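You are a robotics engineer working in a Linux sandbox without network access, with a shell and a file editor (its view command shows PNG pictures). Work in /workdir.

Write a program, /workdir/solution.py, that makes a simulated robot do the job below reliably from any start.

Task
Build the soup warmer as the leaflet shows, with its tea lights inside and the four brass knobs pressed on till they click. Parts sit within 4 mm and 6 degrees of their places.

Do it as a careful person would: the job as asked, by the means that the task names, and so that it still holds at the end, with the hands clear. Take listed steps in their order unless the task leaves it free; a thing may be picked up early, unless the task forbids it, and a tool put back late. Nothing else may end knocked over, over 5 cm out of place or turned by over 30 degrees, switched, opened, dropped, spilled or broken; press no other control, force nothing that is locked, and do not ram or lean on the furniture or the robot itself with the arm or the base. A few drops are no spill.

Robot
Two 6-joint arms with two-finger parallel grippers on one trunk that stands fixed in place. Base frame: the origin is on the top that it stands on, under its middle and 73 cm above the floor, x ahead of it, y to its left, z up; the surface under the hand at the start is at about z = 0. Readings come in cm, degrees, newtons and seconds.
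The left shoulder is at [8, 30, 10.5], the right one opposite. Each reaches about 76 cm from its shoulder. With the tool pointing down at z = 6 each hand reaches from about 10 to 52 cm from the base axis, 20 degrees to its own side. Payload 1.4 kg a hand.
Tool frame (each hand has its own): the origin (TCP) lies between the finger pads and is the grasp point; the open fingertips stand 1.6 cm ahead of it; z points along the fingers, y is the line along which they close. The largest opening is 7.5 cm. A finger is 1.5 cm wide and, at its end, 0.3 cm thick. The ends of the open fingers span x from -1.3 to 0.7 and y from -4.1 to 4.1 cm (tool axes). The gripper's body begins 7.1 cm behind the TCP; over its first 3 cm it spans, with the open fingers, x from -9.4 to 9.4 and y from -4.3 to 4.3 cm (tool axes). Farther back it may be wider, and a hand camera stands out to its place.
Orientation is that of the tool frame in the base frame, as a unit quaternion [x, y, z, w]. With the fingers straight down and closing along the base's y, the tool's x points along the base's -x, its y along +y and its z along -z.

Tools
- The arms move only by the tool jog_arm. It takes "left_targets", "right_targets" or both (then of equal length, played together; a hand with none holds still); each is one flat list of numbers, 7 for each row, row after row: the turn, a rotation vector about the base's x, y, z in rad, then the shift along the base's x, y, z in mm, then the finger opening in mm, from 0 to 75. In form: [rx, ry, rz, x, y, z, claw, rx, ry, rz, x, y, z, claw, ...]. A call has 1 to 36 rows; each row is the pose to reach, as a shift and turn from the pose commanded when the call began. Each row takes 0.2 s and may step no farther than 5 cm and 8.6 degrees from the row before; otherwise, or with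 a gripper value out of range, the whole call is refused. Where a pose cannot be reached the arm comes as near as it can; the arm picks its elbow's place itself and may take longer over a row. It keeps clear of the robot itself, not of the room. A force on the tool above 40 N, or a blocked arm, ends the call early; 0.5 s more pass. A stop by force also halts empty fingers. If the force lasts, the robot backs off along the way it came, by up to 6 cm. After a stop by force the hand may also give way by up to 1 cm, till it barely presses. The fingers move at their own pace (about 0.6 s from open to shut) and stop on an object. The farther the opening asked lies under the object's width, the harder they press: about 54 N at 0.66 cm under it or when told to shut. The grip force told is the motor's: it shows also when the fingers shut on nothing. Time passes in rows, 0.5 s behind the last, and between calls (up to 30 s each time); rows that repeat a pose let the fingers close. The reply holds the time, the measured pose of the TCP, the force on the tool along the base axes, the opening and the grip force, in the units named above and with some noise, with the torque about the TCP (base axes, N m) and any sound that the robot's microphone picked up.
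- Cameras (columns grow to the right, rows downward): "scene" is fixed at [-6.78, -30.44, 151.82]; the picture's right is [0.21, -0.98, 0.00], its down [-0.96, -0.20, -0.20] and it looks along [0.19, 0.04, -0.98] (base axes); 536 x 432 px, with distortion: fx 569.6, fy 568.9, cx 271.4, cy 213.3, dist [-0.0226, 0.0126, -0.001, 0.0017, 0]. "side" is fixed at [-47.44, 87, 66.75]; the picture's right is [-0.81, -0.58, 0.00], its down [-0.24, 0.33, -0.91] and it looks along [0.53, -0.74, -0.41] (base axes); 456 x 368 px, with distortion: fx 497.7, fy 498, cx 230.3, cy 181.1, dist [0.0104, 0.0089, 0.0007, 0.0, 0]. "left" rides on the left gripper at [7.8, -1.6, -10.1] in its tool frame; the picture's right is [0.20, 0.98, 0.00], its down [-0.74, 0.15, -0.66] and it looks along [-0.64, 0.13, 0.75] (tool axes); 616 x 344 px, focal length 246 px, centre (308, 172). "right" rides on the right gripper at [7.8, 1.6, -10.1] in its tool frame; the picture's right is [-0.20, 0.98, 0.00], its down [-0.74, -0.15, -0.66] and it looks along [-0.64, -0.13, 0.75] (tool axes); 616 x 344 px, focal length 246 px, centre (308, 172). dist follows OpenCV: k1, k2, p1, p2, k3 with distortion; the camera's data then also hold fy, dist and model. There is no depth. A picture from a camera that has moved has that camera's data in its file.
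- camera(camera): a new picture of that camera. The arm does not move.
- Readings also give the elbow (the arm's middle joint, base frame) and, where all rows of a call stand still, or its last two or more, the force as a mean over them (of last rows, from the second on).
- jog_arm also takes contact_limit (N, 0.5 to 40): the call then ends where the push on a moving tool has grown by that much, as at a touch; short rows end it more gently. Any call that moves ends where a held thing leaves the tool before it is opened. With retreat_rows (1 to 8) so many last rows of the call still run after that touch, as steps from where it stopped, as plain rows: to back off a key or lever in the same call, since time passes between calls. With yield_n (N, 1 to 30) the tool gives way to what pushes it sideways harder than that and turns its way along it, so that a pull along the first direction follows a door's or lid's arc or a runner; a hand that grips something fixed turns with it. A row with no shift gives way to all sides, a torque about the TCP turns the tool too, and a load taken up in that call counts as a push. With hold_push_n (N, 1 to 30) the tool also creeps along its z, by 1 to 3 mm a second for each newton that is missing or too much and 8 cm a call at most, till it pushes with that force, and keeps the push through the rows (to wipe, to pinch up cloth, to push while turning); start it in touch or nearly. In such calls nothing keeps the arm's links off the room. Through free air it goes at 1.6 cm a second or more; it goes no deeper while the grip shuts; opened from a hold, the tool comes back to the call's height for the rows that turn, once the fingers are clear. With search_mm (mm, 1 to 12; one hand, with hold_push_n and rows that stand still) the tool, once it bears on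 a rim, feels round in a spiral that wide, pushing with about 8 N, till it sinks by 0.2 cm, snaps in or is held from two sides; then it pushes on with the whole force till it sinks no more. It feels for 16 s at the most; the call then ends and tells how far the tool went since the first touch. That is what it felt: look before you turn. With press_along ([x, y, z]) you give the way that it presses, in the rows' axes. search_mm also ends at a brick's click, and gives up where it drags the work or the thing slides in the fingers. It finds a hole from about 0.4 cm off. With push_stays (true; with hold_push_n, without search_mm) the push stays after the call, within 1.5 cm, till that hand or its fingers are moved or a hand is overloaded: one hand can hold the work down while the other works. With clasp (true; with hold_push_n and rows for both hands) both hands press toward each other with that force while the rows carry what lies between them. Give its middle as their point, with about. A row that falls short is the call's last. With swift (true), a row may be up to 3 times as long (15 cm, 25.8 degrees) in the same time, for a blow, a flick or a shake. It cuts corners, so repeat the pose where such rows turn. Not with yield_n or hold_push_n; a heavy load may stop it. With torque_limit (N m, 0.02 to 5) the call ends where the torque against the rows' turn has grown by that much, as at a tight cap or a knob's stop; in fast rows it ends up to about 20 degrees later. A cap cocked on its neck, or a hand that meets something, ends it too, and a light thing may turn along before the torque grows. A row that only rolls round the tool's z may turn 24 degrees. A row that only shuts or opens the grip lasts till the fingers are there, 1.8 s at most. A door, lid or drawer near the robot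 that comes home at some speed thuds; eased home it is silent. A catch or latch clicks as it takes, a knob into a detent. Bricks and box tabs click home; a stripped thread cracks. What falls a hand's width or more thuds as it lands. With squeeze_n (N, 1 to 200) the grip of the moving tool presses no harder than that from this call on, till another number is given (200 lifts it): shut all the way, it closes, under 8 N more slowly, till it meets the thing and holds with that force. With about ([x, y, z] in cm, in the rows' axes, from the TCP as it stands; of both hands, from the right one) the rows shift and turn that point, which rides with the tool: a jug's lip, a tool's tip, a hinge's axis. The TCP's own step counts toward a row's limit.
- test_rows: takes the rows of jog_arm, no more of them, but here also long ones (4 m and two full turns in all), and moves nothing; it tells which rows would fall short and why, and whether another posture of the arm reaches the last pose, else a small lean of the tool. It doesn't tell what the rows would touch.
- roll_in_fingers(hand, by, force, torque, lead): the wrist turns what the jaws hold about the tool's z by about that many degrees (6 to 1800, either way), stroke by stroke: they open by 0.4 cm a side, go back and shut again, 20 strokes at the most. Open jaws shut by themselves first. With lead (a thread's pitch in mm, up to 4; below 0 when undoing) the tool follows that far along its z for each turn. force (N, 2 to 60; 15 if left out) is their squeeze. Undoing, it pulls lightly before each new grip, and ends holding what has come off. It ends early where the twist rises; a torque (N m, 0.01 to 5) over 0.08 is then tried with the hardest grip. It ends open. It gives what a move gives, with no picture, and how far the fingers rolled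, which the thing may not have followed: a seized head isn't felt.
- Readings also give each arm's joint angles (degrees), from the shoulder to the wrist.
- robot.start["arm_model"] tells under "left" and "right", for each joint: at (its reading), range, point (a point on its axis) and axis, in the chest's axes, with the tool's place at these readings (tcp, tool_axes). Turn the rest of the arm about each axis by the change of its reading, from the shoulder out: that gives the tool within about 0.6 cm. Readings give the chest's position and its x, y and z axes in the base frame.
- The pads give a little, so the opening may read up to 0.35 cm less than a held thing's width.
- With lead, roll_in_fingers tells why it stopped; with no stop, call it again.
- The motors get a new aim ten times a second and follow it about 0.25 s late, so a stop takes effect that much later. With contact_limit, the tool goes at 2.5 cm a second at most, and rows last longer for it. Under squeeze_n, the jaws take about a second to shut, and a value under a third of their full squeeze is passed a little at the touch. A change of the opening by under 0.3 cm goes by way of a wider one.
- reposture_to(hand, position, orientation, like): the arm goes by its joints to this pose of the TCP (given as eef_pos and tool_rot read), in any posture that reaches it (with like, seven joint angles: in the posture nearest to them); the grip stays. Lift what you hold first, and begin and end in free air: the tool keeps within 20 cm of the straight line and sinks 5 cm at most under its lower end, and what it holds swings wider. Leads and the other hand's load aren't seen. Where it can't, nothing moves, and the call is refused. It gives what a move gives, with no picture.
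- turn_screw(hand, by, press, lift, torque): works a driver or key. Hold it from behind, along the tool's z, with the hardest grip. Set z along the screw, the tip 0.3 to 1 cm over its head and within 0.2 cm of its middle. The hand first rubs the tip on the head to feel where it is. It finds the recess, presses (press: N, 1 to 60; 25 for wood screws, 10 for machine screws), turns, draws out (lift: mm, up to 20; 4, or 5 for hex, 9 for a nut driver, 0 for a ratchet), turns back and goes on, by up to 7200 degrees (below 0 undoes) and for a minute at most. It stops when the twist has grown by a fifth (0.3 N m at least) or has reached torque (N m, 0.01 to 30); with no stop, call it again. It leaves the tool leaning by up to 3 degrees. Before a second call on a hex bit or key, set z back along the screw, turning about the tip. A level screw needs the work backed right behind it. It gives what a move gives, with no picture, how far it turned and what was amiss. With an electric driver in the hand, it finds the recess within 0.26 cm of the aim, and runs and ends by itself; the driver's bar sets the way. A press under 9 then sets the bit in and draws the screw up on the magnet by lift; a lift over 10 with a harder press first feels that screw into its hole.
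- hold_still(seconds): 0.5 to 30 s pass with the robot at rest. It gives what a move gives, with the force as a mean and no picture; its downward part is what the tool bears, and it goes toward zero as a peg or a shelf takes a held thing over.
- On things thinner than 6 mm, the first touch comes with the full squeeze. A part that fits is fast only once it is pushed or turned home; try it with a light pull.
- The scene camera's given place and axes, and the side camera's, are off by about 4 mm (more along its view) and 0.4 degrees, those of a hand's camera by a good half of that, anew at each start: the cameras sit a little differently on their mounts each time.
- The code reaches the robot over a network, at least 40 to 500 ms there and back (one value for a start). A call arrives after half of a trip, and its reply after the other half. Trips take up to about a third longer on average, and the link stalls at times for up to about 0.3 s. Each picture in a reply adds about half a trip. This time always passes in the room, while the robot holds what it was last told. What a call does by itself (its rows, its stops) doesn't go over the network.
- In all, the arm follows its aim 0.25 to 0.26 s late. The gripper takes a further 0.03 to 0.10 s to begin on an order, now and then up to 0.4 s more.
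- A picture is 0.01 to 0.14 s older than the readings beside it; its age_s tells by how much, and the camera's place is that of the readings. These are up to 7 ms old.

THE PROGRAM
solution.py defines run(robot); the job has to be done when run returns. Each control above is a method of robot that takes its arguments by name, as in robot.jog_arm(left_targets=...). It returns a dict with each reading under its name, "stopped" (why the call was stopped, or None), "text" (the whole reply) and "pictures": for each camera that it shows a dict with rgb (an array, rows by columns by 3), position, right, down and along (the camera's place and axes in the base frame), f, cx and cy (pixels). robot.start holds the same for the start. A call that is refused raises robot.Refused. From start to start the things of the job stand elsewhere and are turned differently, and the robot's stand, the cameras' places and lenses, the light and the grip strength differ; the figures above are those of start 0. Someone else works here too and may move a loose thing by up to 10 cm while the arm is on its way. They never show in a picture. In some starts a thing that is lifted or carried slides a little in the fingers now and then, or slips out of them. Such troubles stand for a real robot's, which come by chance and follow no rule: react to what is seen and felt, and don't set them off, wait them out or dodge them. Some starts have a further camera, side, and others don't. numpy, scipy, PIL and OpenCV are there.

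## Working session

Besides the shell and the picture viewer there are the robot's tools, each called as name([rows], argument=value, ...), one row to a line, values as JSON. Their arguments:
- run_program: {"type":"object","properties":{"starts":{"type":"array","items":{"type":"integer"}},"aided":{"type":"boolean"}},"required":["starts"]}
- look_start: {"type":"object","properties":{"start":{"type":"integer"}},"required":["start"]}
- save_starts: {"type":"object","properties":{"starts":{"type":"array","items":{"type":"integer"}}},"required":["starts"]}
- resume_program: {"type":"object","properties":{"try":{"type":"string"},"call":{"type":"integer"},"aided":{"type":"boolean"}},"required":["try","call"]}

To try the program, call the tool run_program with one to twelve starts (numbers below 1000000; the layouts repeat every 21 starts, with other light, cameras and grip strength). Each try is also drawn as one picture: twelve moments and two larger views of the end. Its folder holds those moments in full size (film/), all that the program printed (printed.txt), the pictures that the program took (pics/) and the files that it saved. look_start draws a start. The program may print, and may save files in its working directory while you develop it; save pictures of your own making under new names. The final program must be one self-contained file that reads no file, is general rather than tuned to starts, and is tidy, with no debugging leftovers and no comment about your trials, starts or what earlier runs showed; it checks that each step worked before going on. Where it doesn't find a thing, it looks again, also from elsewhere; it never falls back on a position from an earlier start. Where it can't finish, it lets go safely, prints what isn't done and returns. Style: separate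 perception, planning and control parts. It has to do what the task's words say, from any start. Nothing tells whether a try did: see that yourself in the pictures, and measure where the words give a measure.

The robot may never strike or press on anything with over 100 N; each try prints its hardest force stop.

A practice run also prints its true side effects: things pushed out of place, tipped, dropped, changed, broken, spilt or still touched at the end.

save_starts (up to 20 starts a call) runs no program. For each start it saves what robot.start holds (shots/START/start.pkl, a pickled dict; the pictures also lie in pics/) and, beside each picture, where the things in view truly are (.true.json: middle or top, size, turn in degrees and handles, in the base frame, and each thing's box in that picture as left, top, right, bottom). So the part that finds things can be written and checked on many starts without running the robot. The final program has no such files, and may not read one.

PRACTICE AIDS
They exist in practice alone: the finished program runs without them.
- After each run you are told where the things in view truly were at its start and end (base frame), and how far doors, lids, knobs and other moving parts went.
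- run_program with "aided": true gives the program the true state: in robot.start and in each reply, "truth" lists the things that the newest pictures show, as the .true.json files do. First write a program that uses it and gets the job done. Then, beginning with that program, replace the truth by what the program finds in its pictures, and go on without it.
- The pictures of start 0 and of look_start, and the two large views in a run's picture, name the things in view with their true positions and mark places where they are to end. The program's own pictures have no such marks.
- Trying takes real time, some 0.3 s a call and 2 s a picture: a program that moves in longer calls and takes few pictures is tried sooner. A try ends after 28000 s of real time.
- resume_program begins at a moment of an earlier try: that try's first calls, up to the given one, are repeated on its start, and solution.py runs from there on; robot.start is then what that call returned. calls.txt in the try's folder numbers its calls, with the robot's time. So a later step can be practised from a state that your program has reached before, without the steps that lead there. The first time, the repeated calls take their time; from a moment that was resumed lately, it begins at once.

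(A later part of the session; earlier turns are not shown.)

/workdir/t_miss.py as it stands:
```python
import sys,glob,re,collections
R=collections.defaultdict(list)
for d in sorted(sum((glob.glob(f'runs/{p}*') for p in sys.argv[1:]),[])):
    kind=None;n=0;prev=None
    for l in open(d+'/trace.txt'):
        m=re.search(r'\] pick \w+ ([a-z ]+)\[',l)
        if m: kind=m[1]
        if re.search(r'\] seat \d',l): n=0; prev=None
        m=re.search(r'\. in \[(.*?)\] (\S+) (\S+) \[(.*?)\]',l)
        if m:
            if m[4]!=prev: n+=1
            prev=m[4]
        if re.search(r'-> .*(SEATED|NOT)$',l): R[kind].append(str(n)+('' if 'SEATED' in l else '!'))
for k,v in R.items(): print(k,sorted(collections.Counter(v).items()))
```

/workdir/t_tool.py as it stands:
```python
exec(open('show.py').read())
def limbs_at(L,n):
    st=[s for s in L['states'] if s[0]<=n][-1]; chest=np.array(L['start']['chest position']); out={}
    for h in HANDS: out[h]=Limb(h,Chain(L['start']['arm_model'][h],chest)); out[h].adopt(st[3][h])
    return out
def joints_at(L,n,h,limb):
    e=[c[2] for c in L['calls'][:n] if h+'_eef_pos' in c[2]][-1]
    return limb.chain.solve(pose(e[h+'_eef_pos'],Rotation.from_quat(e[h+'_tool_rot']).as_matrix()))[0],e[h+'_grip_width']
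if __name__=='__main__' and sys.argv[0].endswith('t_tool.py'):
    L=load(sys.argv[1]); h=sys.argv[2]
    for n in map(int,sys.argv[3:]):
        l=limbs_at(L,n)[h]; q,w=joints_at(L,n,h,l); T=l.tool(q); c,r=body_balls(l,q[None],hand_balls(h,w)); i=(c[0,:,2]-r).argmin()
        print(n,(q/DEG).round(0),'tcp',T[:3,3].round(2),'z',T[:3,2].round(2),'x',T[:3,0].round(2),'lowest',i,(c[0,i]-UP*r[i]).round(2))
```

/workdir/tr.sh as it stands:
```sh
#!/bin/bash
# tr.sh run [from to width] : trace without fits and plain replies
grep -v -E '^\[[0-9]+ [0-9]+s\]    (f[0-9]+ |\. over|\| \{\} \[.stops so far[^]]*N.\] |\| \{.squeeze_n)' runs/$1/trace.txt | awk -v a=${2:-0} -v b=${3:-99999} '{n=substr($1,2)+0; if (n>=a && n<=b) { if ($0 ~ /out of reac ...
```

run_program(starts=[21,22,24,26,28,31,35,38,39,27,29,40], aided=true)

```text
start 21: the program ran to its end; ended at 2119 s after 1237 calls; force stops 0; side effects: none; picture: runs/026_start21/film.png
truly, at the start (base frame, cm): warmer base middle [34.6, -21.0, 4.8], turned 117.0 degrees; candle cup middle [3.2, 11.3, 0.9], turned -143.0 degrees; tea light middle [28.0, 6.2, 1.8], turned -43.0 degrees; candle cup middle [12.4, -2.8, 0.9], turned 93.0 degrees; tea light middle [17.6, -26.6, 0.9], turned -106.0 degrees; candle cup middle [13.0, 4.9, 0.9], turned 152.0 degrees; tea light middle [25.6, 24.0, 1.8], turned 24.0 degrees; long flower tile middle [44.2, -50.5, 3.7], turned -90.0 degrees; long flower tile middle [38.8, -50.5, 3.7], turned -90.0 degrees; short flower tile middle [33.0, -43.7, 3.7], turned -90.0 degrees; short flower tile middle [33.0, -57.3, 3.7], turned -90.0 degrees; warmer grate middle [39.0, 10.5, 2.4], turned -90.0 degrees; brass corner knob middle [20.6, -69.2, 1.1], turned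 -4.0 degrees; brass corner knob middle [10.0, -41.6, 0.9], turned -99.0 degrees; brass corner knob middle [49.8, -46.5, 0.9], turned 95.0 degrees; brass corner knob middle [29.5, -62.7, 1.8], turned 15.0 degrees
truly, at the end (base frame, cm): warmer base middle [34.7, -21.0, 4.8], turned 117.0 degrees; candle cup middle [34.6, -21.2, 2.7], turned -160.0 degrees; tea light middle [34.6, -21.1, 3.1], turned -87.0 degrees; candle cup middle [37.3, -26.3, 2.7], turned 30.0 degrees; tea light middle [32.0, -15.5, 3.1], turned -94.0 degrees; candle cup middle [32.0, -15.6, 2.7], turned 133.0 degrees; tea light middle [37.3, -26.4, 3.1], turned -114.0 degrees; long flower tile middle [39.6, -18.6, 4.6], turned -63.0 degrees; long flower tile middle [29.8, -23.4, 4.6], turned -63.0 degrees; short flower tile middle [39.2, -30.0, 4.6], turned 27.0 degrees; short flower tile middle [30.2, -12.1, 4.6], turned 27.0 degrees; warmer grate middle [34.6, -21.0, 8.1], turned -64.0 degrees; brass corner knob middle [35.1, -9.6, 9.4], turned -20.0 degrees; brass corner knob middle [44.1, -27.5, 9.4], turned -117.0 degrees; brass corner knob middle [25.2, -14.6, 9.4], turned 167.0 degrees; brass corner knob middle [34.2, -32.4, 9.4], turned 86.0 degrees
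seated 15 calls 1237 time 2119.0 cpu 200 | 845 no knob was found | 960 no knob was found | 1065 no knob was found

start 22: the program ran to its end; ended at 1266 s after 778 calls; force stops 0; side effects: none; picture: runs/026_start22/film.png
truly, at the start (base frame, cm): warmer base middle [38.4, 20.1, 4.8], turned -90.0 degrees; candle cup middle [5.6, 59.8, 0.9], turned 49.0 degrees; tea light middle [12.4, 46.4, 0.9], turned 116.0 degrees; candle cup middle [14.5, 24.9, 0.9], turned -168.0 degrees; tea light middle [16.9, 67.9, 0.9], turned -2.0 degrees; candle cup middle [20.7, 49.3, 1.8], turned 124.0 degrees; tea light middle [18.7, 17.2, 0.9], turned 103.0 degrees; long flower tile middle [44.2, -10.5, 3.7], turned -90.0 degrees; long flower tile middle [38.8, -10.5, 3.7], turned -90.0 degrees; short flower tile middle [33.0, -3.7, 3.7], turned -90.0 degrees; short flower tile middle [33.0, -17.3, 3.7], turned -90.0 degrees; warmer grate middle [39.0, 50.5, 2.4], turned -90.0 degrees; brass corner knob middle [44.1, 6.5, 0.9], turned -151.0 degrees; brass corner knob middle [57.9, -10.9, 0.9], turned -133.0 degrees; brass corner knob middle [7.9, -0.2, 0.9], turned 60.0 degrees; brass corner knob middle [32.2, -25.5, 1.3], turned 128.0 degrees
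truly, at the end (base frame, cm): warmer base middle [38.4, 20.1, 4.8], turned -90.0 degrees; candle cup middle [38.3, 26.2, 2.7], turned -15.0 degrees; tea light middle [38.4, 26.1, 3.1], turned -6.0 degrees; candle cup middle [38.5, 20.2, 2.7], turned -175.0 degrees; tea light middle [38.3, 14.2, 3.1], turned -107.0 degrees; candle cup middle [38.4, 14.2, 2.7], turned 35.0 degrees; tea light middle [38.6, 20.2, 3.1], turned 111.0 degrees; long flower tile middle [43.9, 20.0, 4.6], turned -90.0 degrees; long flower tile middle [32.9, 20.1, 4.6], turned -90.0 degrees; short flower tile middle [38.4, 10.1, 4.6], turned 0.0 degrees; short flower tile middle [38.5, 30.2, 4.6], turned 0.0 degrees; warmer grate middle [38.4, 20.2, 8.1], turned -90.0 degrees; brass corner knob middle [43.9, 30.1, 9.4], turned 0.0 degrees; brass corner knob middle [43.9, 10.1, 9.4], turned -103.0 degrees; brass corner knob middle [32.9, 30.1, 9.4], turned 41.0 degrees; brass corner knob middle [32.9, 10.1, 9.4], turned -94.0 degrees
seated 15 calls 778 time 1266.2 cpu 126 |

start 24: the program ran to its end; ended at 1092 s after 748 calls; force stops 0; side effects: none; picture: runs/026_start24/film.png
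truly, at the start (base frame, cm): warmer base middle [36.7, 21.1, 4.8], turned -74.0 degrees; candle cup middle [12.2, 42.0, 0.9], turned -82.0 degrees; tea light middle [27.0, 50.3, 1.8], turned 1.0 degrees; candle cup middle [20.7, 14.0, 0.9], turned -9.0 degrees; tea light middle [5.6, 48.2, 0.9], turned -160.0 degrees; candle cup middle [19.6, 69.2, 0.9], turned -49.0 degrees; tea light middle [30.4, 70.1, 0.9], turned 73.0 degrees; long flower tile middle [42.5, -9.3, 3.7], turned -91.0 degrees; long flower tile middle [37.1, -9.2, 3.7], turned -91.0 degrees; short flower tile middle [31.5, -2.2, 3.7], turned -91.0 degrees; short flower tile middle [31.1, -15.8, 3.7], turned -91.0 degrees; warmer grate middle [39.0, 50.5, 2.4], turned -90.0 degrees; brass corner knob middle [21.5, -29.8, 0.9], turned 32.0 degrees; brass corner knob middle [58.0, -2.9, 0.9], turned 29.0 degrees; brass corner knob middle [51.4, -10.6, 0.9], turned -86.0 degrees; brass corner knob middle [27.7, -1.9, 1.8], turned 89.0 degrees
truly, at the end (base frame, cm): warmer base middle [36.7, 21.1, 4.8], turned -74.0 degrees; candle cup middle [35.0, 26.8, 2.7], turned 173.0 degrees; tea light middle [36.5, 21.3, 3.1], turned -59.0 degrees; candle cup middle [36.6, 21.2, 2.7], turned 22.0 degrees; tea light middle [34.9, 26.9, 3.1], turned 81.0 degrees; candle cup middle [38.3, 15.4, 2.7], turned -139.0 degrees; tea light middle [38.2, 15.4, 3.1], turned -19.0 degrees; long flower tile middle [42.0, 22.6, 4.6], turned -75.0 degrees; long flower tile middle [31.4, 19.6, 4.6], turned -75.0 degrees; short flower tile middle [34.0, 30.8, 4.6], turned 15.0 degrees; short flower tile middle [39.4, 11.5, 4.6], turned 16.0 degrees; warmer grate middle [36.7, 21.2, 8.1], turned -74.0 degrees; brass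 corner knob middle [39.3, 32.2, 9.4], turned -179.0 degrees; brass corner knob middle [44.7, 12.9, 9.4], turned 45.0 degrees; brass corner knob middle [34.1, 10.0, 9.4], turned -43.0 degrees; brass corner knob middle [28.7, 29.3, 9.4], turned 119.0 degrees
seated 15 calls 748 time 1091.6 cpu 103 |

start 26: the program ran to its end; ended at 1341 s after 940 calls; force stops 0; side effects: none; picture: runs/026_start26/film.png
truly, at the start (base frame, cm): warmer base middle [32.6, -21.6, 4.8], turned 6.0 degrees; candle cup middle [25.9, 18.1, 1.8], turned 158.0 degrees; tea light middle [15.6, -6.6, 0.9], turned 92.0 degrees; candle cup middle [21.2, 3.1, 1.8], turned 25.0 degrees; tea light middle [15.6, -15.5, 0.9], turned 159.0 degrees; candle cup middle [9.6, 1.3, 0.9], turned 142.0 degrees; tea light middle [15.0, 16.5, 0.9], turned 45.0 degrees; long flower tile middle [42.8, -50.2, 3.7], turned -93.0 degrees; long flower tile middle [37.4, -49.9, 3.7], turned -93.0 degrees; short flower tile middle [32.0, -42.8, 3.7], turned -93.0 degrees; short flower tile middle [31.2, -56.4, 3.7], turned -93.0 degrees; warmer grate middle [39.0, 10.5, 2.4], turned -90.0 degrees; brass corner knob middle [24.0, -59.2, 1.8], turned -123.0 degrees; brass corner knob middle [31.5, -68.5, 0.9], turned 108.0 degrees; brass corner knob middle [16.8, -26.8, 0.9], turned 98.0 degrees; brass corner knob middle [12.0, -49.5, 0.9], turned -54.0 degrees
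truly, at the end (base frame, cm): warmer base middle [32.6, -21.6, 4.8], turned 6.0 degrees; candle cup middle [38.6, -21.1, 2.7], turned 110.0 degrees; tea light middle [26.6, -22.4, 3.1], turned 37.0 degrees; candle cup middle [32.6, -21.8, 2.7], turned -15.0 degrees; tea light middle [32.6, -21.6, 3.1], turned 76.0 degrees; candle cup middle [26.7, -22.3, 2.7], turned 102.0 degrees; tea light middle [38.5, -21.0, 3.1], turned -72.0 degrees; long flower tile middle [32.1, -16.2, 4.6], turned 5.0 degrees; long flower tile middle [33.2, -27.1, 4.6], turned 6.0 degrees; short flower tile middle [42.6, -20.6, 4.6], turned -84.0 degrees; short flower tile middle [22.6, -22.5, 4.6], turned 95.0 degrees; warmer grate middle [32.7, -21.6, 8.1], turned 6.0 degrees; brass corner knob middle [23.2, -28.1, 9.4], turned -57.0 degrees; brass corner knob middle [43.1, -26.1, 9.4], turned 174.0 degrees; brass corner knob middle [42.0, -15.2, 9.4], turned 72.0 degrees; brass corner knob middle [22.1, -17.2, 9.4], turned 58.0 degrees
seated 15 calls 940 time 1341.3 cpu 138 | 140 a cup slipped out of the fingers | 626 a short tile does not go into its seat

start 28: the program ran to its end; ended at 3165 s after 1500 calls; force stops 0; side effects: none; picture: runs/026_start28/film.png
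truly, at the start (base frame, cm): warmer base middle [28.6, -13.9, 4.8], turned -82.0 degrees; candle cup middle [31.4, 35.8, 0.9], turned -33.0 degrees; tea light middle [15.0, -11.3, 0.9], turned -33.0 degrees; candle cup middle [5.1, -9.6, 0.9], turned -91.0 degrees; tea light middle [22.9, 30.5, 1.4], turned -19.0 degrees; candle cup middle [16.2, 5.0, 1.8], turned -120.0 degrees; tea light middle [4.4, 14.2, 0.9], turned 91.0 degrees; long flower tile middle [39.2, -45.5, 3.7], turned -90.0 degrees; long flower tile middle [33.8, -45.5, 3.7], turned -90.0 degrees; short flower tile middle [28.0, -38.7, 3.7], turned -90.0 degrees; short flower tile middle [28.0, -52.3, 3.7], turned -90.0 degrees; warmer grate middle [34.0, 15.5, 2.4], turned -90.0 degrees; brass corner knob middle [26.9, -66.9, 0.9], turned 173.0 degrees; brass corner knob middle [13.0, -22.5, 0.9], turned -56.0 degrees; brass corner knob middle [34.2, -26.5, 1.1], turned -175.0 degrees; brass corner knob middle [13.2, -60.6, 0.9], turned 179.0 degrees
truly, at the end (base frame, cm): warmer base middle [28.6, -13.9, 4.8], turned -82.0 degrees; candle cup middle [29.4, -19.7, 2.7], turned 155.0 degrees; tea light middle [28.7, -14.1, 3.1], turned -41.0 degrees; candle cup middle [27.8, -7.8, 2.7], turned -53.0 degrees; tea light middle [27.7, -7.8, 3.1], turned -160.0 degrees; candle cup middle [28.7, -14.0, 2.7], turned -158.0 degrees; tea light middle [4.4, 14.2, 0.9], turned 91.0 degrees; long flower tile middle [39.2, -45.5, 3.7], turned -90.0 degrees; long flower tile middle [33.8, -45.5, 3.7], turned -90.0 degrees; short flower tile middle [28.0, -38.7, 3.7], turned -90.0 degrees; short flower tile middle [28.0, -52.3, 3.7], turned -90.0 degrees; warmer grate middle [34.0, 15.5, 2.4], turned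 -90.0 degrees; brass corner knob middle [26.9, -66.9, 0.9], turned 173.0 degrees; brass corner knob middle [13.0, -22.5, 0.9], turned -56.0 degrees; brass corner knob middle [34.2, -26.5, 1.1], turned -175.0 degrees; brass corner knob middle [13.2, -60.6, 0.9], turned 179.0 degrees
RuntimeError: call cap
seated 5 calls 1500 time 3164.6 cpu 418 |

start 31: the program ran to its end; ended at 1046 s after 819 calls; force stops 0; side effects: none; picture: runs/026_start31/film.png
truly, at the start (base frame, cm): warmer base middle [33.0, 20.0, 4.8], turned -90.0 degrees; candle cup middle [27.6, 47.3, 1.8], turned -105.0 degrees; tea light middle [36.1, 72.4, 0.9], turned 95.0 degrees; candle cup middle [10.7, 45.6, 0.9], turned -39.0 degrees; tea light middle [22.3, 30.3, 0.9], turned 3.0 degrees; candle cup middle [15.7, 18.8, 0.9], turned 5.0 degrees; tea light middle [7.4, 65.0, 0.9], turned 158.0 degrees; long flower tile middle [41.2, -12.6, 3.7], turned -93.0 degrees; long flower tile middle [35.8, -12.3, 3.7], turned -93.0 degrees; short flower tile middle [30.4, -5.2, 3.7], turned -93.0 degrees; short flower tile middle [29.6, -18.7, 3.7], turned -93.0 degrees; warmer grate middle [39.0, 50.5, 2.4], turned -90.0 degrees; brass corner knob middle [44.5, 22.7, 0.9], turned -148.0 degrees; brass corner knob middle [23.3, 4.4, 0.9], turned -13.0 degrees; brass corner knob middle [45.0, 13.2, 0.9], turned 178.0 degrees; brass corner knob middle [19.4, 10.1, 0.9], turned -48.0 degrees
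truly, at the end (base frame, cm): warmer base middle [33.0, 20.0, 4.8], turned -90.0 degrees; candle cup middle [33.0, 20.1, 2.7], turned -150.0 degrees; tea light middle [32.8, 14.2, 3.1], turned 4.0 degrees; candle cup middle [32.9, 14.1, 2.7], turned -163.0 degrees; tea light middle [33.0, 26.2, 3.1], turned 168.0 degrees; candle cup middle [33.1, 26.0, 2.7], turned 50.0 degrees; tea light middle [32.9, 20.2, 3.1], turned 53.0 degrees; long flower tile middle [27.4, 20.1, 4.6], turned -90.0 degrees; long flower tile middle [38.5, 20.0, 4.6], turned -90.0 degrees; short flower tile middle [33.1, 10.1, 4.6], turned 0.0 degrees; short flower tile middle [33.1, 30.0, 4.6], turned 0.0 degrees; warmer grate middle [33.0, 20.1, 8.1], turned -90.0 degrees; brass corner knob middle [38.5, 30.0, 9.4], turned -133.0 degrees; brass corner knob middle [27.5, 10.0, 9.4], turned 32.0 degrees; brass corner knob middle [38.5, 10.0, 9.4], turned 118.0 degrees; brass corner knob middle [27.5, 30.0, 9.4], turned 13.0 degrees
seated 15 calls 819 time 1045.5 cpu 105 | 372 a long tile cannot be seated as it is held | 401 a long tile cannot be seated as it is held | 427 a long tile cannot be seated as it is held | 459 a long tile cannot be seated as it is held

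start 35: the program ran to its end; ended at 1280 s after 985 calls; force stops 1, the hardest at 40 N; side effects: none; picture: runs/026_start35/film.png
truly, at the start (base frame, cm): warmer base middle [36.1, 22.7, 4.8], turned -92.0 degrees; candle cup middle [27.3, 64.8, 1.7], turned -84.0 degrees; tea light middle [21.5, 63.0, 1.8], turned -90.0 degrees; candle cup middle [28.2, 50.5, 1.8], turned -90.0 degrees; tea light middle [7.1, 48.7, 0.9], turned -43.0 degrees; candle cup middle [24.0, 41.2, 1.8], turned -7.0 degrees; tea light middle [17.0, 24.0, 0.9], turned -82.0 degrees; long flower tile middle [42.9, -9.4, 3.7], turned -92.0 degrees; long flower tile middle [37.5, -9.2, 3.7], turned -92.0 degrees; short flower tile middle [31.9, -2.3, 3.7], turned -92.0 degrees; short flower tile middle [31.5, -15.9, 3.7], turned -92.0 degrees; warmer grate middle [39.0, 50.5, 2.4], turned -90.0 degrees; brass corner knob middle [35.4, 4.2, 1.8], turned 75.0 degrees; brass corner knob middle [22.3, 12.8, 0.9], turned -130.0 degrees; brass corner knob middle [29.6, -24.9, 1.1], turned 1.0 degrees; brass corner knob middle [22.2, -31.1, 0.9], turned -123.0 degrees
truly, at the end (base frame, cm): warmer base middle [36.1, 22.7, 4.8], turned -92.0 degrees; candle cup middle [36.1, 22.8, 2.7], turned 148.0 degrees; tea light middle [35.8, 16.6, 3.1], turned -178.0 degrees; candle cup middle [36.4, 28.7, 2.7], turned -97.0 degrees; tea light middle [36.2, 22.8, 3.1], turned -149.0 degrees; candle cup middle [35.8, 16.7, 2.7], turned -73.0 degrees; tea light middle [36.5, 28.6, 3.1], turned -77.0 degrees; long flower tile middle [41.6, 22.6, 4.6], turned -92.0 degrees; long flower tile middle [30.6, 23.0, 4.6], turned -92.0 degrees; short flower tile middle [35.8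, 12.8, 4.6], turned -2.0 degrees; short flower tile middle [36.3, 32.8, 4.6], turned -2.0 degrees; warmer grate middle [36.0, 22.8, 8.1], turned -91.0 degrees; brass corner knob middle [30.3, 12.9, 9.4], turned 73.0 degrees; brass corner knob middle [30.9, 32.9, 9.4], turned -58.0 degrees; brass corner knob middle [41.9, 32.6, 9.4], turned -79.0 degrees; brass corner knob middle [41.3, 12.6, 9.4], turned -33.0 degrees
seated 15 calls 985 time 1279.8 cpu 119 | 254 a cup does not go into its seat

start 38: the program ran to its end; ended at 1199 s after 842 calls; force stops 0; side effects: none; picture: runs/026_start38/film.png
truly, at the start (base frame, cm): warmer base middle [36.4, -8.7, 4.8], turned -101.0 degrees; candle cup middle [25.8, 41.8, 0.9], turned -50.0 degrees; tea light middle [14.1, 22.2, 0.9], turned 72.0 degrees; candle cup middle [22.1, 10.1, 1.8], turned -169.0 degrees; tea light middle [37.5, 41.1, 0.9], turned -89.0 degrees; candle cup middle [12.1, -2.6, 0.9], turned 18.0 degrees; tea light middle [13.4, 7.4, 0.9], turned -51.0 degrees; long flower tile middle [44.2, -40.5, 3.7], turned -90.0 degrees; long flower tile middle [38.8, -40.5, 3.7], turned -90.0 degrees; short flower tile middle [33.0, -33.7, 3.7], turned -90.0 degrees; short flower tile middle [33.0, -47.3, 3.7], turned -90.0 degrees; warmer grate middle [39.0, 20.5, 2.4], turned -90.0 degrees; brass corner knob middle [59.9, -40.2, 0.9], turned -87.0 degrees; brass corner knob middle [29.2, -38.0, 1.8], turned 110.0 degrees; brass corner knob middle [13.6, -43.0, 0.9], turned -10.0 degrees; brass corner knob middle [38.5, -22.6, 0.9], turned 120.0 degrees
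truly, at the end (base frame, cm): warmer base middle [36.4, -8.7, 4.8], turned -101.0 degrees; candle cup middle [36.4, -8.8, 2.7], turned -138.0 degrees; tea light middle [36.4, -8.7, 3.1], turned -2.0 degrees; candle cup middle [37.5, -2.6, 2.7], turned 175.0 degrees; tea light middle [37.4, -2.6, 3.1], turned -145.0 degrees; candle cup middle [35.2, -14.7, 2.7], turned -24.0 degrees; tea light middle [35.3, -14.6, 3.1], turned -82.0 degrees; long flower tile middle [41.8, -9.6, 4.6], turned 79.0 degrees; long flower tile middle [31.0, -7.5, 4.6], turned 79.0 degrees; short flower tile middle [34.5, -18.5, 4.6], turned -11.0 degrees; short flower tile middle [38.3, 1.2, 4.6], turned -11.0 degrees; warmer grate middle [36.3, -8.6, 8.1], turned -101.0 degrees; brass corner knob middle [32.9, 2.2, 9.4], turned -24.0 degrees; brass corner knob middle [29.0, -17.4, 9.4], turned 143.0 degrees; brass corner knob middle [39.8, -19.5, 9.4], turned 115.0 degrees; brass corner knob middle [43.7, 0.1, 9.4], turned -85.0 degrees
seated 15 calls 842 time 1199.2 cpu 114 |

start 39: the program ran to its end; ended at 932 s after 782 calls; force stops 0; side effects: none; picture: runs/026_start39/film.png
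truly, at the start (base frame, cm): warmer base middle [30.0, 13.7, 4.8], turned 174.0 degrees; candle cup middle [39.9, 31.4, 0.9], turned 16.0 degrees; tea light middle [23.4, 54.6, 1.8], turned -116.0 degrees; candle cup middle [5.5, 52.6, 0.9], turned 84.0 degrees; tea light middle [20.8, 44.2, 1.8], turned -176.0 degrees; candle cup middle [15.3, 33.1, 0.9], turned 154.0 degrees; tea light middle [14.5, 44.9, 0.9], turned 46.0 degrees; long flower tile middle [44.2, -10.5, 3.7], turned -90.0 degrees; long flower tile middle [38.8, -10.5, 3.7], turned -90.0 degrees; short flower tile middle [33.0, -3.7, 3.7], turned -90.0 degrees; short flower tile middle [33.0, -17.3, 3.7], turned -90.0 degrees; warmer grate middle [39.0, 50.5, 2.4], turned -90.0 degrees; brass corner knob middle [8.9, 3.1, 0.9], turned -68.0 degrees; brass corner knob middle [20.6, 26.5, 0.9], turned 126.0 degrees; brass corner knob middle [20.5, -21.9, 1.8], turned 60.0 degrees; brass corner knob middle [26.5, -7.2, 1.8], turned 102.0 degrees
truly, at the end (base frame, cm): warmer base middle [30.0, 13.7, 4.8], turned 174.0 degrees; candle cup middle [23.9, 14.4, 2.7], turned -20.0 degrees; tea light middle [29.8, 13.7, 3.1], turned 150.0 degrees; candle cup middle [29.8, 13.7, 2.7], turned -44.0 degrees; tea light middle [23.9, 14.4, 3.1], turned 103.0 degrees; candle cup middle [35.9, 13.1, 2.7], turned 134.0 degrees; tea light middle [35.8, 13.2, 3.1], turned -80.0 degrees; long flower tile middle [29.5, 8.3, 4.6], turned 174.0 degrees; long flower tile middle [30.6, 19.2, 4.6], turned -6.0 degrees; short flower tile middle [39.9, 12.7, 4.6], turned -96.0 degrees; short flower tile middle [20.0, 14.7, 4.6], turned -96.0 degrees; warmer grate middle [30.0, 13.8, 8.1], turned 174.0 degrees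; brass corner knob middle [19.4, 9.3, 9.4], turned -44.0 degrees; brass corner knob middle [40.5, 18.2, 9.4], turned 45.0 degrees; brass corner knob middle [39.3, 7.2, 9.4], turned 115.0 degrees; brass corner knob middle [20.6, 20.2, 9.4], turned 141.0 degrees
seated 15 calls 782 time 931.9 cpu 94 |

start 27: the program ran to its end; ended at 925 s after 741 calls; force stops 0; side effects: none; picture: runs/026_start27/film.png
truly, at the start (base frame, cm): warmer base middle [24.7, -10.5, 4.8], turned -168.0 degrees; candle cup middle [19.7, 41.4, 0.9], turned 160.0 degrees; tea light middle [24.6, 5.3, 1.5], turned 142.0 degrees; candle cup middle [1.0, 12.5, 0.9], turned -68.0 degrees; tea light middle [18.7, 17.1, 1.8], turned -19.0 degrees; candle cup middle [38.1, 41.1, 0.9], turned -151.0 degrees; tea light middle [20.8, 23.2, 1.8], turned 92.0 degrees; long flower tile middle [44.2, -40.5, 3.7], turned -90.0 degrees; long flower tile middle [38.8, -40.5, 3.7], turned -90.0 degrees; short flower tile middle [33.0, -33.7, 3.7], turned -90.0 degrees; short flower tile middle [33.0, -47.3, 3.7], turned -90.0 degrees; warmer grate middle [38.2, 19.8, 2.4], turned -91.0 degrees; brass corner knob middle [20.7, -46.8, 1.8], turned 30.0 degrees; brass corner knob middle [29.1, -28.2, 1.8], turned -30.0 degrees; brass corner knob middle [15.7, -25.4, 0.9], turned -40.0 degrees; brass corner knob middle [19.9, -58.8, 0.9], turned -177.0 degrees
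truly, at the end (base frame, cm): warmer base middle [24.7, -10.5, 4.8], turned -168.0 degrees; candle cup middle [18.8, -11.9, 2.7], turned 52.0 degrees; tea light middle [30.6, -9.4, 3.1], turned 111.0 degrees; candle cup middle [30.6, -9.4, 2.7], turned -39.0 degrees; tea light middle [18.7, -11.7, 3.1], turned -52.0 degrees; candle cup middle [24.8, -10.4, 2.7], turned 132.0 degrees; tea light middle [24.7, -10.5, 3.1], turned 29.0 degrees; long flower tile middle [23.6, -5.1, 4.6], turned 12.0 degrees; long flower tile middle [26.0, -15.8, 4.6], turned 12.0 degrees; short flower tile middle [15.0, -12.6, 4.6], turned 102.0 degrees; short flower tile middle [34.5, -8.3, 4.6], turned 102.0 degrees; warmer grate middle [24.8, -10.5, 8.1], turned -168.0 degrees; brass corner knob middle [13.8, -7.3, 9.4], turned 163.0 degrees; brass corner knob middle [35.7, -13.8, 9.4], turned -3.0 degrees; brass corner knob middle [16.1, -18.0, 9.4], turned 80.0 degrees; brass corner knob middle [33.3, -3.0, 9.4], turned -58.0 degrees
seated 15 calls 741 time 925.3 cpu 114 | 635 a knob slipped out of the fingers

start 29: the program ran to its end; ended at 1279 s after 986 calls; force stops 0; side effects: none; picture: runs/026_start29/film.png
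truly, at the start (base frame, cm): warmer base middle [34.3, -5.4, 4.8], turned -89.0 degrees; candle cup middle [19.7, 4.9, 0.9], turned -25.0 degrees; tea light middle [-0.3, 11.3, 0.9], turned 89.0 degrees; candle cup middle [19.6, 46.3, 0.9], turned 26.0 degrees; tea light middle [7.4, 10.3, 0.9], turned -64.0 degrees; candle cup middle [22.5, -11.2, 0.9], turned 74.0 degrees; tea light middle [39.1, 9.5, 0.9], turned -1.0 degrees; long flower tile middle [39.2, -35.5, 3.7], turned -90.0 degrees; long flower tile middle [33.8, -35.5, 3.7], turned -90.0 degrees; short flower tile middle [28.0, -28.7, 3.7], turned -90.0 degrees; short flower tile middle [28.0, -42.3, 3.7], turned -90.0 degrees; warmer grate middle [34.0, 25.5, 2.4], turned -90.0 degrees; brass corner knob middle [43.1, -34.4, 1.3], turned 131.0 degrees; brass corner knob middle [14.2, -24.6, 1.8], turned -140.0 degrees; brass corner knob middle [20.0, -52.9, 0.9], turned -24.0 degrees; brass corner knob middle [8.8, -43.3, 1.1], turned -93.0 degrees
truly, at the end (base frame, cm): warmer base middle [34.3, -5.4, 4.8], turned -89.0 degrees; candle cup middle [34.2, -5.4, 2.7], turned -54.0 degrees; tea light middle [34.4, -11.4, 3.1], turned 63.0 degrees; candle cup middle [34.1, 0.6, 2.7], turned -109.0 degrees; tea light middle [34.0, 0.7, 3.1], turned -47.0 degrees; candle cup middle [34.5, -11.5, 2.7], turned 43.0 degrees; tea light middle [34.2, -5.3, 3.1], turned 30.0 degrees; long flower tile middle [28.8, -5.5, 4.6], turned 91.0 degrees; long flower tile middle [39.8, -5.2, 4.6], turned 91.0 degrees; short flower tile middle [34.6, -15.4, 4.6], turned -179.0 degrees; short flower tile middle [34.0, 4.5, 4.6], turned 1.0 degrees; warmer grate middle [34.3, -5.4, 8.1], turned -88.0 degrees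; brass corner knob middle [40.0, -15.3, 9.4], turned 170.0 degrees; brass corner knob middle [29.0, -15.5, 9.4], turned 13.0 degrees; brass corner knob middle [28.6, 4.5, 9.4], turned 73.0 degrees; brass corner knob middle [39.6, 4.7, 9.4], turned 56.0 degrees
seated 15 calls 986 time 1279.2 cpu 151 | 439 a tea light does not go into its seat

start 40: the program ran to its end; ended at 1450 s after 1015 calls; force stops 1, the hardest at 40 N; side effects: none; picture: runs/026_start40/film.png
truly, at the start (base frame, cm): warmer base middle [35.7, 1.3, 4.8], turned 74.0 degrees; candle cup middle [34.0, 49.7, 0.9], turned 39.0 degrees; tea light middle [13.1, 46.3, 0.9], turned -155.0 degrees; candle cup middle [17.9, -2.8, 0.9], turned -106.0 degrees; tea light middle [11.6, 13.6, 0.9], turned -163.0 degrees; candle cup middle [20.4, 5.7, 0.9], turned 50.0 degrees; tea light middle [21.5, 17.9, 1.8], turned -93.0 degrees; long flower tile middle [43.0, -29.9, 3.7], turned -92.0 degrees; long flower tile middle [37.6, -29.8, 3.7], turned -92.0 degrees; short flower tile middle [32.0, -22.8, 3.7], turned -92.0 degrees; short flower tile middle [31.6, -36.4, 3.7], turned -92.0 degrees; warmer grate middle [39.0, 30.5, 2.4], turned -90.0 degrees; brass corner knob middle [22.8, -32.4, 1.8], turned -56.0 degrees; brass corner knob middle [15.8, -8.9, 0.9], turned -44.0 degrees; brass corner knob middle [5.9, -45.4, 0.9], turned -89.0 degrees; brass corner knob middle [27.3, -36.0, 1.8], turned -128.0 degrees
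truly, at the end (base frame, cm): warmer base middle [35.7, 1.3, 4.8], turned 74.0 degrees; candle cup middle [37.4, 6.9, 2.7], turned -53.0 degrees; tea light middle [33.9, -4.3, 3.1], turned 69.0 degrees; candle cup middle [34.1, -4.4, 2.7], turned -109.0 degrees; tea light middle [35.4, 1.2, 3.1], turned -166.0 degrees; candle cup middle [35.6, 1.2, 2.7], turned 17.0 degrees; tea light middle [37.2, 7.0, 3.1], turned -95.0 degrees; long flower tile middle [30.5, 2.9, 4.6], turned -107.0 degrees; long flower tile middle [41.0, -0.2, 4.6], turned -106.0 degrees; short flower tile middle [38.6, 10.8, 4.6], turned -17.0 degrees; short flower tile middle [33.0, -8.3, 4.6], turned -16.0 degrees; warmer grate middle [35.7, 1.3, 8.1], turned -107.0 degrees; brass corner knob middle [33.2, 12.4, 9.4], turned 47.0 degrees; brass corner knob middle [27.6, -6.8, 9.4], turned -46.0 degrees; brass corner knob middle [43.8, 9.3, 9.4], turned 134.0 degrees; brass corner knob middle [38.1, -9.9, 9.4], turned -85.0 degrees
seated 15 calls 1015 time 1450.0 cpu 128 | 629 a short tile does not go into its seat
```

```bash
cd /workdir; python3 t_miss.py 026; ./tr.sh 026_start28 250 480 120 | grep -v "? (row" | head -44
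```

```text
cup [('1', 35), ('2', 1), ('9!', 1)]
tea light [('1', 33), ('2', 2), ('9!', 1)]
long tile [('0!', 4), ('1', 18), ('2', 4)]
short tile [('1', 19), ('2', 1), ('5', 2), ('8!', 1), ('9!', 1)]
grate [('1', 9), ('2', 2)]
knob [('0', 1), ('1', 29), ('2', 13), ('3', 1)]
[250] -> truth [22.9, 30.5, 1.4] y-19.0 T21 tl[4.7 13.8 0.8]T0l-0.13 tl[22.9 30.3 1.3]T21l+0.00
[250] pick left tl[22.9 30.3 1.3]T21l c2.5 ->2 [27.8 -8.1 2.9]T0 pitch11
[261] seat 2
[277] . in [0.3 -1.2 8.4 0.1 0. 0. ] 0.65 0.84 [0. 0.]
[279] confirm tl 2 left
[280] -> truth [27.7, -7.8, 3.1] y-160.0 T0 SEATED
[280] pick left tl[4.7 13.8 0.8]T0l c2.8 ->None [12. -9. 0.9]T0 pitch5
[281] TROUBLE the left arm cannot get to a place
[281] pick left tl[4.7 13.8 0.8]T0l c2.9 ->None [12. -9. 0.9]T0 pitch20
[282] TROUBLE the left arm cannot get to a place
[282] pick left tl[4.7 13.8 0.8]T0l c2.9 ->None [12. -9. 0.9]T0 pitch20
[282] TROUBLE the left arm cannot get to a place
[282] pick left tl[4.7 13.8 0.8]T0l c3.0 ->None [12. -9. 0.9]T0 pitch0
[283] TROUBLE the left arm cannot get to a place
[283] pick left tl[4.7 13.8 0.8]T0l c3.0 ->None [12. -9. 0.9]T0 pitch10
[283] TROUBLE the left arm cannot get to a place
[283] pick left tl[4.7 13.8 0.8]T0l c3.0 ->None [12. -9. 0.9]T0 pitch10
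[283] TROUBLE the left arm cannot get to a place
[283] examine tl[4.7 13.8 0.8]T0l right
[296] -> truth [4.4, 14.2, 0.9] y91.0 T0 tl[4.3 14.2 0.8]T0r+0.22
[296] examine tl[4.3 14.2 0.8]T0r left
[306] -> truth [4.4, 14.2, 0.9] y91.0 T0 tl[4.5 13.9 0.8]T0l-0.13
[306] pick left tl[4.5 13.9 0.8]T0l c3.2 ->None [12. -9. 0.9]T0 pitch0
[307] TROUBLE the left arm cannot get to a place
[307] examine tl[4.5 13.9 0.8]T0l right
[318] -> truth [4.4, 14.2, 0.9] y91.0 T0 tl[4.4 14.2 0.8]T0r+0.26
[318] examine tl[4.4 14.2 0.8]T0r left
[328] -> truth [4.4, 14.2, 0.9] y91.0 T0 tl[4.5 14. 0.8]T0l-0.11
[328] examine tl[4.5 14. 0.8]T0l right
[340] -> truth [4.4, 14.2, 0.9] y91.0 T0 tl[4.4 14.2 0.8]T0r+0.26
[340] examine tl[4.4 14.2 0.8]T0r left
[350] -> truth [4.4, 14.2, 0.9] y91.0 T0 tl[4.5 13.9 0.8]T0l-0.14
[350] pick left tl[4.5 13.9 0.8]T0l c3.2 ->None [12. -9. 0.9]T0 pitch0
[350] TROUBLE the left arm cannot get to a place
[350] examine tl[4.5 13.9 0.8]T0l right
[361] -> truth [4.4, 14.2, 0.9] y91.0 T0 tl[4.4 14.2 0.8]T0r+0.26
[361] examine tl[4.4 14.2 0.8]T0r left
[371] -> truth [4.4, 14.2, 0.9] y91.0 T0 tl[4.5 13.9 0.8]T0l-0.15
[371] examine tl[4.5 13.9 0.8]T0l right
[383] -> truth [4.4, 14.2, 0.9] y91.0 T0 tl[4.3 14.2 0.8]T0r+0.26
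[383] examine tl[4.3 14.2 0.8]T0r left
[393] -> truth [4.4, 14.2, 0.9] y91.0 T0 tl[4.6 13.9 0.8]T0l-0.14
[393] examine tl[4.6 13.9 0.8]T0l right
[405] -> truth [4.4, 14.2, 0.9] y91.0 T0 tl[4.3 14.2 0.8]T0r+0.21
```

```bash
cd /workdir; OMP_NUM_THREADS=1 python3 t_ref.py 026_start28 | cut -c1-170 | head -12; grep -E "\] pick" runs/026_start28/trace.txt | awk '{print $3}' | sort | uniq -c;  grep -E "\] pick" runs/026_start28/trace.txt | tail -5 | cut -c1-120; cat t_why2.py; cat devworld.py | head -30
```

```text
390 11
02628 236 l body [107. -25. 136.  71.  87. -71.] foot 4.6 [ 0.6 -3.9  1.4] [ -0.5 -10.1   5.8] upper 1.8 0 trunk 4
02628 237 l body [ 92. -23. 134.  72.  97.  74.] foot 4.9 [0.6 3.9 1.4] [ -1.9 -10.1   6.1] upper 2.2 0 trunk 5
02628 238 l body [ 90. -28. 137.  65.  92.  32.] foot 4.5 [0.6 3.9 1.4] [  1.4 -11.1   5.7] upper 2.9 0 trunk 5
02628 239 l body [ 85. -26. 136.  73.  72. -93.] foot 4.4 [ 0.6 -3.9  1.4] [  0.2 -10.3   5.6] upper 1.8 0 trunk 7
02628 240 l body [ 79. -17. 132.  69.  85.  31.] foot 4.8 [0.6 3.9 1.4] [  1.3 -11.2   5.9] upper 3.8 0 trunk 5
02628 241 l body [ 56. -15. 135.  71.  74.  57.] foot 4.7 [-0.6  3.9  1.4] [  0.3 -11.1   5.9] upper 2.7 0 trunk 7
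02628 242 l body [ 95. -24. 141.  59.  79. -53.] foot 2.2 [ 0.6 -3.   1.4] [ -2.4 -11.8   3. ] upper 3.0 0 trunk 4
02628 281 l body [ 80. -21. 143.  58.  91.  67.] foot 1.3 [0.6 3.  1.4] [ -0.9 -11.9   1.6] upper 3.2 0 trunk 7
02628 282 l body [ 84. -29. 145.  57.  69. -62.] foot 1.8 [ 0.6 -3.   1.4] [ -2.6 -12.    2.4] upper 2.3 0 trunk 5
02628 283 l body [ 73. -25. 143.  64.  87.  90.] foot 2.4 [-0.6  3.   1.4] [ -1.3 -12.    3.2] upper 2.3 0 trunk 6
02628 307 l body [103. -16. 140.  57.  87. -45.] foot 1.1 [ 0.6 -3.   1.4] [ -2.4 -11.6   1.7] upper 2.9 0 trunk 1
     15 pick
[282 380s] pick left tea light[ 4.7 13.8  0.8]T0l c3.0 ->None [12.  -9.   0.9]T0 pitch0
[283 380s] pick left tea light[ 4.7 13.8  0.8]T0l c3.0 ->None [12.  -9.   0.9]T0 pitch10
[283 380s] pick left tea light[ 4.7 13.8  0.8]T0l c3.0 ->None [12.  -9.   0.9]T0 pitch10
[306 451s] pick left tea light[ 4.5 13.9  0.8]T0l c3.2 ->None [12.  -9.   0.9]T0 pitch0
[350 551s] pick left tea light[ 4.5 13.9  0.8]T0l c3.2 ->None [12.  -9.   0.9]T0 pitch0
exec(open('t_why.py').read().split("if sys.argv")[0])
L=load('022_start19'); w,P=planner_at(L,475); t=w.of_kind(SHORT_TILES)[0]; k=SHORT_TILES
pin=list(itertools.product((1.5,0,-1.5,-2.5),(0.7,1.5,2.1))); G=grips([(x,0,z) for x,z in pin],.5,range(10,61,5))
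for h in HANDS:
    c,_=P.picks(h,t,G); s,pl=P.seatings(h,k,w.seat(k,1)@k.spins,G)
    for p,a,b in zip(pin,c.reshape(len(pin),-1),s.reshape(len(pin),-1)): print(h[0],p,''.join('p' if x<99 else '.' for x in a),''.join('s' if x<99 else '.' for x in b),(a+b).min().round(1))
KIND_OF={'candle cup':CUPS,'tea light':LIGHTS,'long flower tile':LONG_TILES,'short flower tile':SHORT_TILES,'warmer grate':GRATES,'brass corner knob':KNOBS}
def true_world(T,limbs,w=None):
    w=w or World([l.chain.foot for l in limbs.values()]); get=lambda n:[t for t in T if t['name']==n]
    b=get('warmer base')[0]; w.base=pose(b['centre'][:2]+[0],yaw=b['yaw']*DEG)
    g=get('warmer grate')[0]; tl=sorted(get('long flower tile'),key=lambda t:t['centre'][0])[0]
    rack=pose(tl['centre'],yaw=tl['yaw']*DEG)
    w.boards=[pose([t['centre'][0]-6,t['centre'][1],0],yaw=t['yaw']*DEG) for t in (g,tl)]
    w.middle=(w.boards[0][:3,3]+w.boards[1][:3,3])/2
    w.fixtures+=[(LEAFLET,pose([g['centre'][0]+9.5,(g['centre'][1]+tl['centre'][1])/2,0],LEAFLET_LEAN)),(CLIPS,rack)]
    for t in T:
        if t['name'] not in KIND_OF: continue
        k=KIND_OF[t['name']]; c=np.array(t['centre'],float); F=pose(c,yaw=t['yaw']*DEG)
        if k.round:
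            c[2]-=.05+.1*(k is LIGHTS); d=t['yaw']*DEG
            if 0<t['tilt']<60:
                B=min(w.boards,key=lambda B:apart(B,F)); l=carry(inverse(B),c); i=abs(l[:2]).argmax(); v=B[:3,i]*np.sign(l[i]); d=math.atan2(v[1],v[0])
            F=pose(c,turn([0,t['tilt']*DEG,0]),yaw=d)
        w.loose.append(Thing(k,F))
    return w
```

```bash
cd /workdir; ./tr.sh 026_start21 700 1240 120 | grep -v "? (row" | grep -v -E "\| \{" | cut -c1-110 | head -64
```

```text
[700] set_down
[710] examine knob[15. -6. 1.1]T10r right
[716] -> truth [15.1, -6.2, 0.9] y13.0 T0 knob[15.3 -5.9 0.8]T0r+0.23
[716] pick right knob[15.3 -5.9 0.8]T0r c1.2 ->2 [35.4 -9.1 9.4]T0 pitch10
[725] seat 2
[735] . wriggle 0.66
[737] . in [3.4 -1.9 9.9 -0.2 0.5 -0.3] 0.45 0.99 [0. 0.]
[748] . in [2.4 0.3 4.7 0. 1.6 0. ] 0.45 0.47 [-0.02 0.09]
[751] confirm knob 2 right
[752] -> truth [35.1, -9.6, 9.4] y-20.0 T0 SEATED
[752] search knob
[827] -> knob[18.9 -1.4 0.8]T0
[827] examine knob[18.9 -1.4 0.8]T0 right
[835] -> truth [25.2, -14.6, 9.4] y167.0 T0 knob[18.3 22.6 0.8]T0
[835] examine knob[18.3 22.6 0.8]T0 left
[845] -> truth [35.1, -9.6, 9.4] y-20.0 T0
[845] search knob
[845] TROUBLE no knob was found
[845] -> 
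[845] recover
[846] search knob
[853] -> knob[21.9 -62.6 1.7]T0
[853] examine knob[21.9 -62.6 1.7]T0 right
[859] -> truth [34.2, -32.4, 9.4] y86.0 T0 knob[28.5 23.2 1.7]T0
[859] examine knob[28.5 23.2 1.7]T0 right
[867] -> truth [35.1, -9.6, 9.4] y-20.0 T0 knob[20.4 22. 1.7]T0
[867] examine knob[20.4 22. 1.7]T0 right
[873] -> truth [35.1, -9.6, 9.4] y-20.0 T0
[873] search knob
[876] -> knob[19.5 25. 1.7]T0
[876] examine knob[19.5 25. 1.7]T0 left
[886] -> truth [35.1, -9.6, 9.4] y-20.0 T0 knob[19.5 24.7 1.7]T0
[886] examine knob[19.5 24.7 1.7]T0 left
[894] -> truth [35.1, -9.6, 9.4] y-20.0 T0
[894] search knob
[960] TROUBLE no knob was found
[960] -> knob[19.5 24.7 1.7]T0
[960] recover
[961] examine knob[19.5 24.7 1.7]T0 left
[972] miss
[972] -> truth [35.1, -9.6, 9.4] y-20.0 T0 knob[19.5 24.7 1.7]T0
[972] examine knob[19.5 24.7 1.7]T0 left
[980] miss
[980] -> truth [35.1, -9.6, 9.4] y-20.0 T0
[980] search knob
[1004] -> knob[21. 0.4 1.7]T0
[1004] examine knob[21. 0.4 1.7]T0 right
[1013] -> truth [25.2, -14.6, 9.4] y167.0 T0
[1013] search knob
[1065] TROUBLE no knob was found
[1065] -> knob[19.5 24.7 1.7]T0
[1065] recover
[1066] examine knob[19.5 24.7 1.7]T0 left
[1075] miss
[1075] -> truth [35.1, -9.6, 9.4] y-20.0 T0 knob[19.5 24.7 1.7]T0
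[1075] examine knob[19.5 24.7 1.7]T0 left
[1083] miss
[1083] -> truth [35.1, -9.6, 9.4] y-20.0 T0
[1083] search knob
[1130] -> knob[40.5 -0.5 1.7]T0
[1130] examine knob[40.5 -0.5 1.7]T0 right
[1139] -> truth [35.1, -9.6, 9.4] y-20.0 T0
[1139] search knob
[1151] -> knob[10.8 -41.3 0.8]T0
```

```bash
cd /workdir; cat t_where.py; OMP_NUM_THREADS=1 python3 t_where.py 026_start21 KNOBS 10.3 -41.4 0 1160 | cut -c1-120 | tail -30
```

```text
exec(open('t_tool.py').read())
def world_of(L,ws):
    chest=np.array(L['start']['chest position']); w=World([Chain(L['start']['arm_model'][h],chest).foot for h in HANDS])
    w.base,w.middle,w.boards=ws['base'],ws['middle'],ws['boards']; w.fixtures=[(globals()[a],b) for a,b in ws['fixtures']]
    w.loose=[Thing(globals()[k],f,e,l) for k,f,e,l in ws['loose']]; w.seated={(globals()[k],i):f for k,i,f in ws['seated']}; return w
if sys.argv[0].endswith('t_where.py'):
  run=sys.argv[1]; L=load(run); kind=globals()[sys.argv[2]]; p=np.array([float(sys.argv[3]),float(sys.argv[4]),1.5]); a,b=int(sys.argv[5]),int(sys.argv[6]); ims=[]
  near=np.linalg.norm((MAP-p)[...,:2],axis=-1)<1.5
  for n,pv,trust,ws,T in L['chart']:
    if not a<=n<=b: continue
    v=view_of(run,L,pv); u=v.project(p[None])[0]
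    if not (0<u[0]<v.covered.shape[1] and 0<u[1]<v.covered.shape[0]): continue
    w=world_of(L,ws); c=Chart(w); c.add(v,1); s=c.blends[kind][near]; s=np.nanmax(s) if np.isfinite(s).any() else np.nan
    r=int(max(14,7*v.focal[0]/norm(v.eye-p))); ims.append(label(cv2.resize(draw(v,[],around(v,p,r),1,.8),(200,200),interpolation=cv2.INTER_CUBIC),f"{n} {pv[0][1]} {s:.2f} {norm((v.eye-p)[:2])/(v.eye-p)[2]:.1f}"))
  sheet(ims[:24],6)
```

```bash
cd /workdir; ls -la v/a.png; ls runs/026_start21/pics | wc -l; ./tr.sh 026_start21 1150 1240 120 | grep -v -E "\| \{" | cut -c1-110 | head -24
```

```text
-rw-r--r-- 1 agent agent 770577 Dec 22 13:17 v/a.png
600
[1151] -> knob[10.8 -41.3 0.8]T0
[1151] examine knob[10.8 -41.3 0.8]T0 right
[1152] ? (row 34: the arm would meet the robot's body; short by 0.5 cm and 3.0 
[1152] TROUBLE the right arm cannot get to a place
[1159] -> truth [10.0, -41.6, 0.9] y-99.0 T0 knob[10.4 -41.1 0.8]T0r+0.37
[1159] pick right knob[10.4 -41.1 0.8]T0r c3.5 ->None [15. -6. 1.]T0 pitch35
[1170] set_down
[1179] examine knob[15. -6. 1.]T0r right
[1186] -> truth [14.9, -6.2, 0.9] y-39.0 T0 knob[15.1 -5.9 0.8]T0r+0.23
[1186] pick right knob[15.1 -5.9 0.8]T0r c1.2 ->0 [44.4 -26.9 9.3]T0 pitch10
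[1197] seat 0
[1215] . wriggle 0.76
[1217] . in [1.8 -0.3 12.9 0.2 -1.1 -0.1] 0.45 1.29 [0. 0.]
[1230] . in [-1.2 1. 5.5 -0.1 0.1 -0. ] 0.45 0.55 [-0.21 0.06]
[1234] confirm knob 0 right
[1235] -> truth [44.1, -27.5, 9.4] y-117.0 T0 SEATED
```

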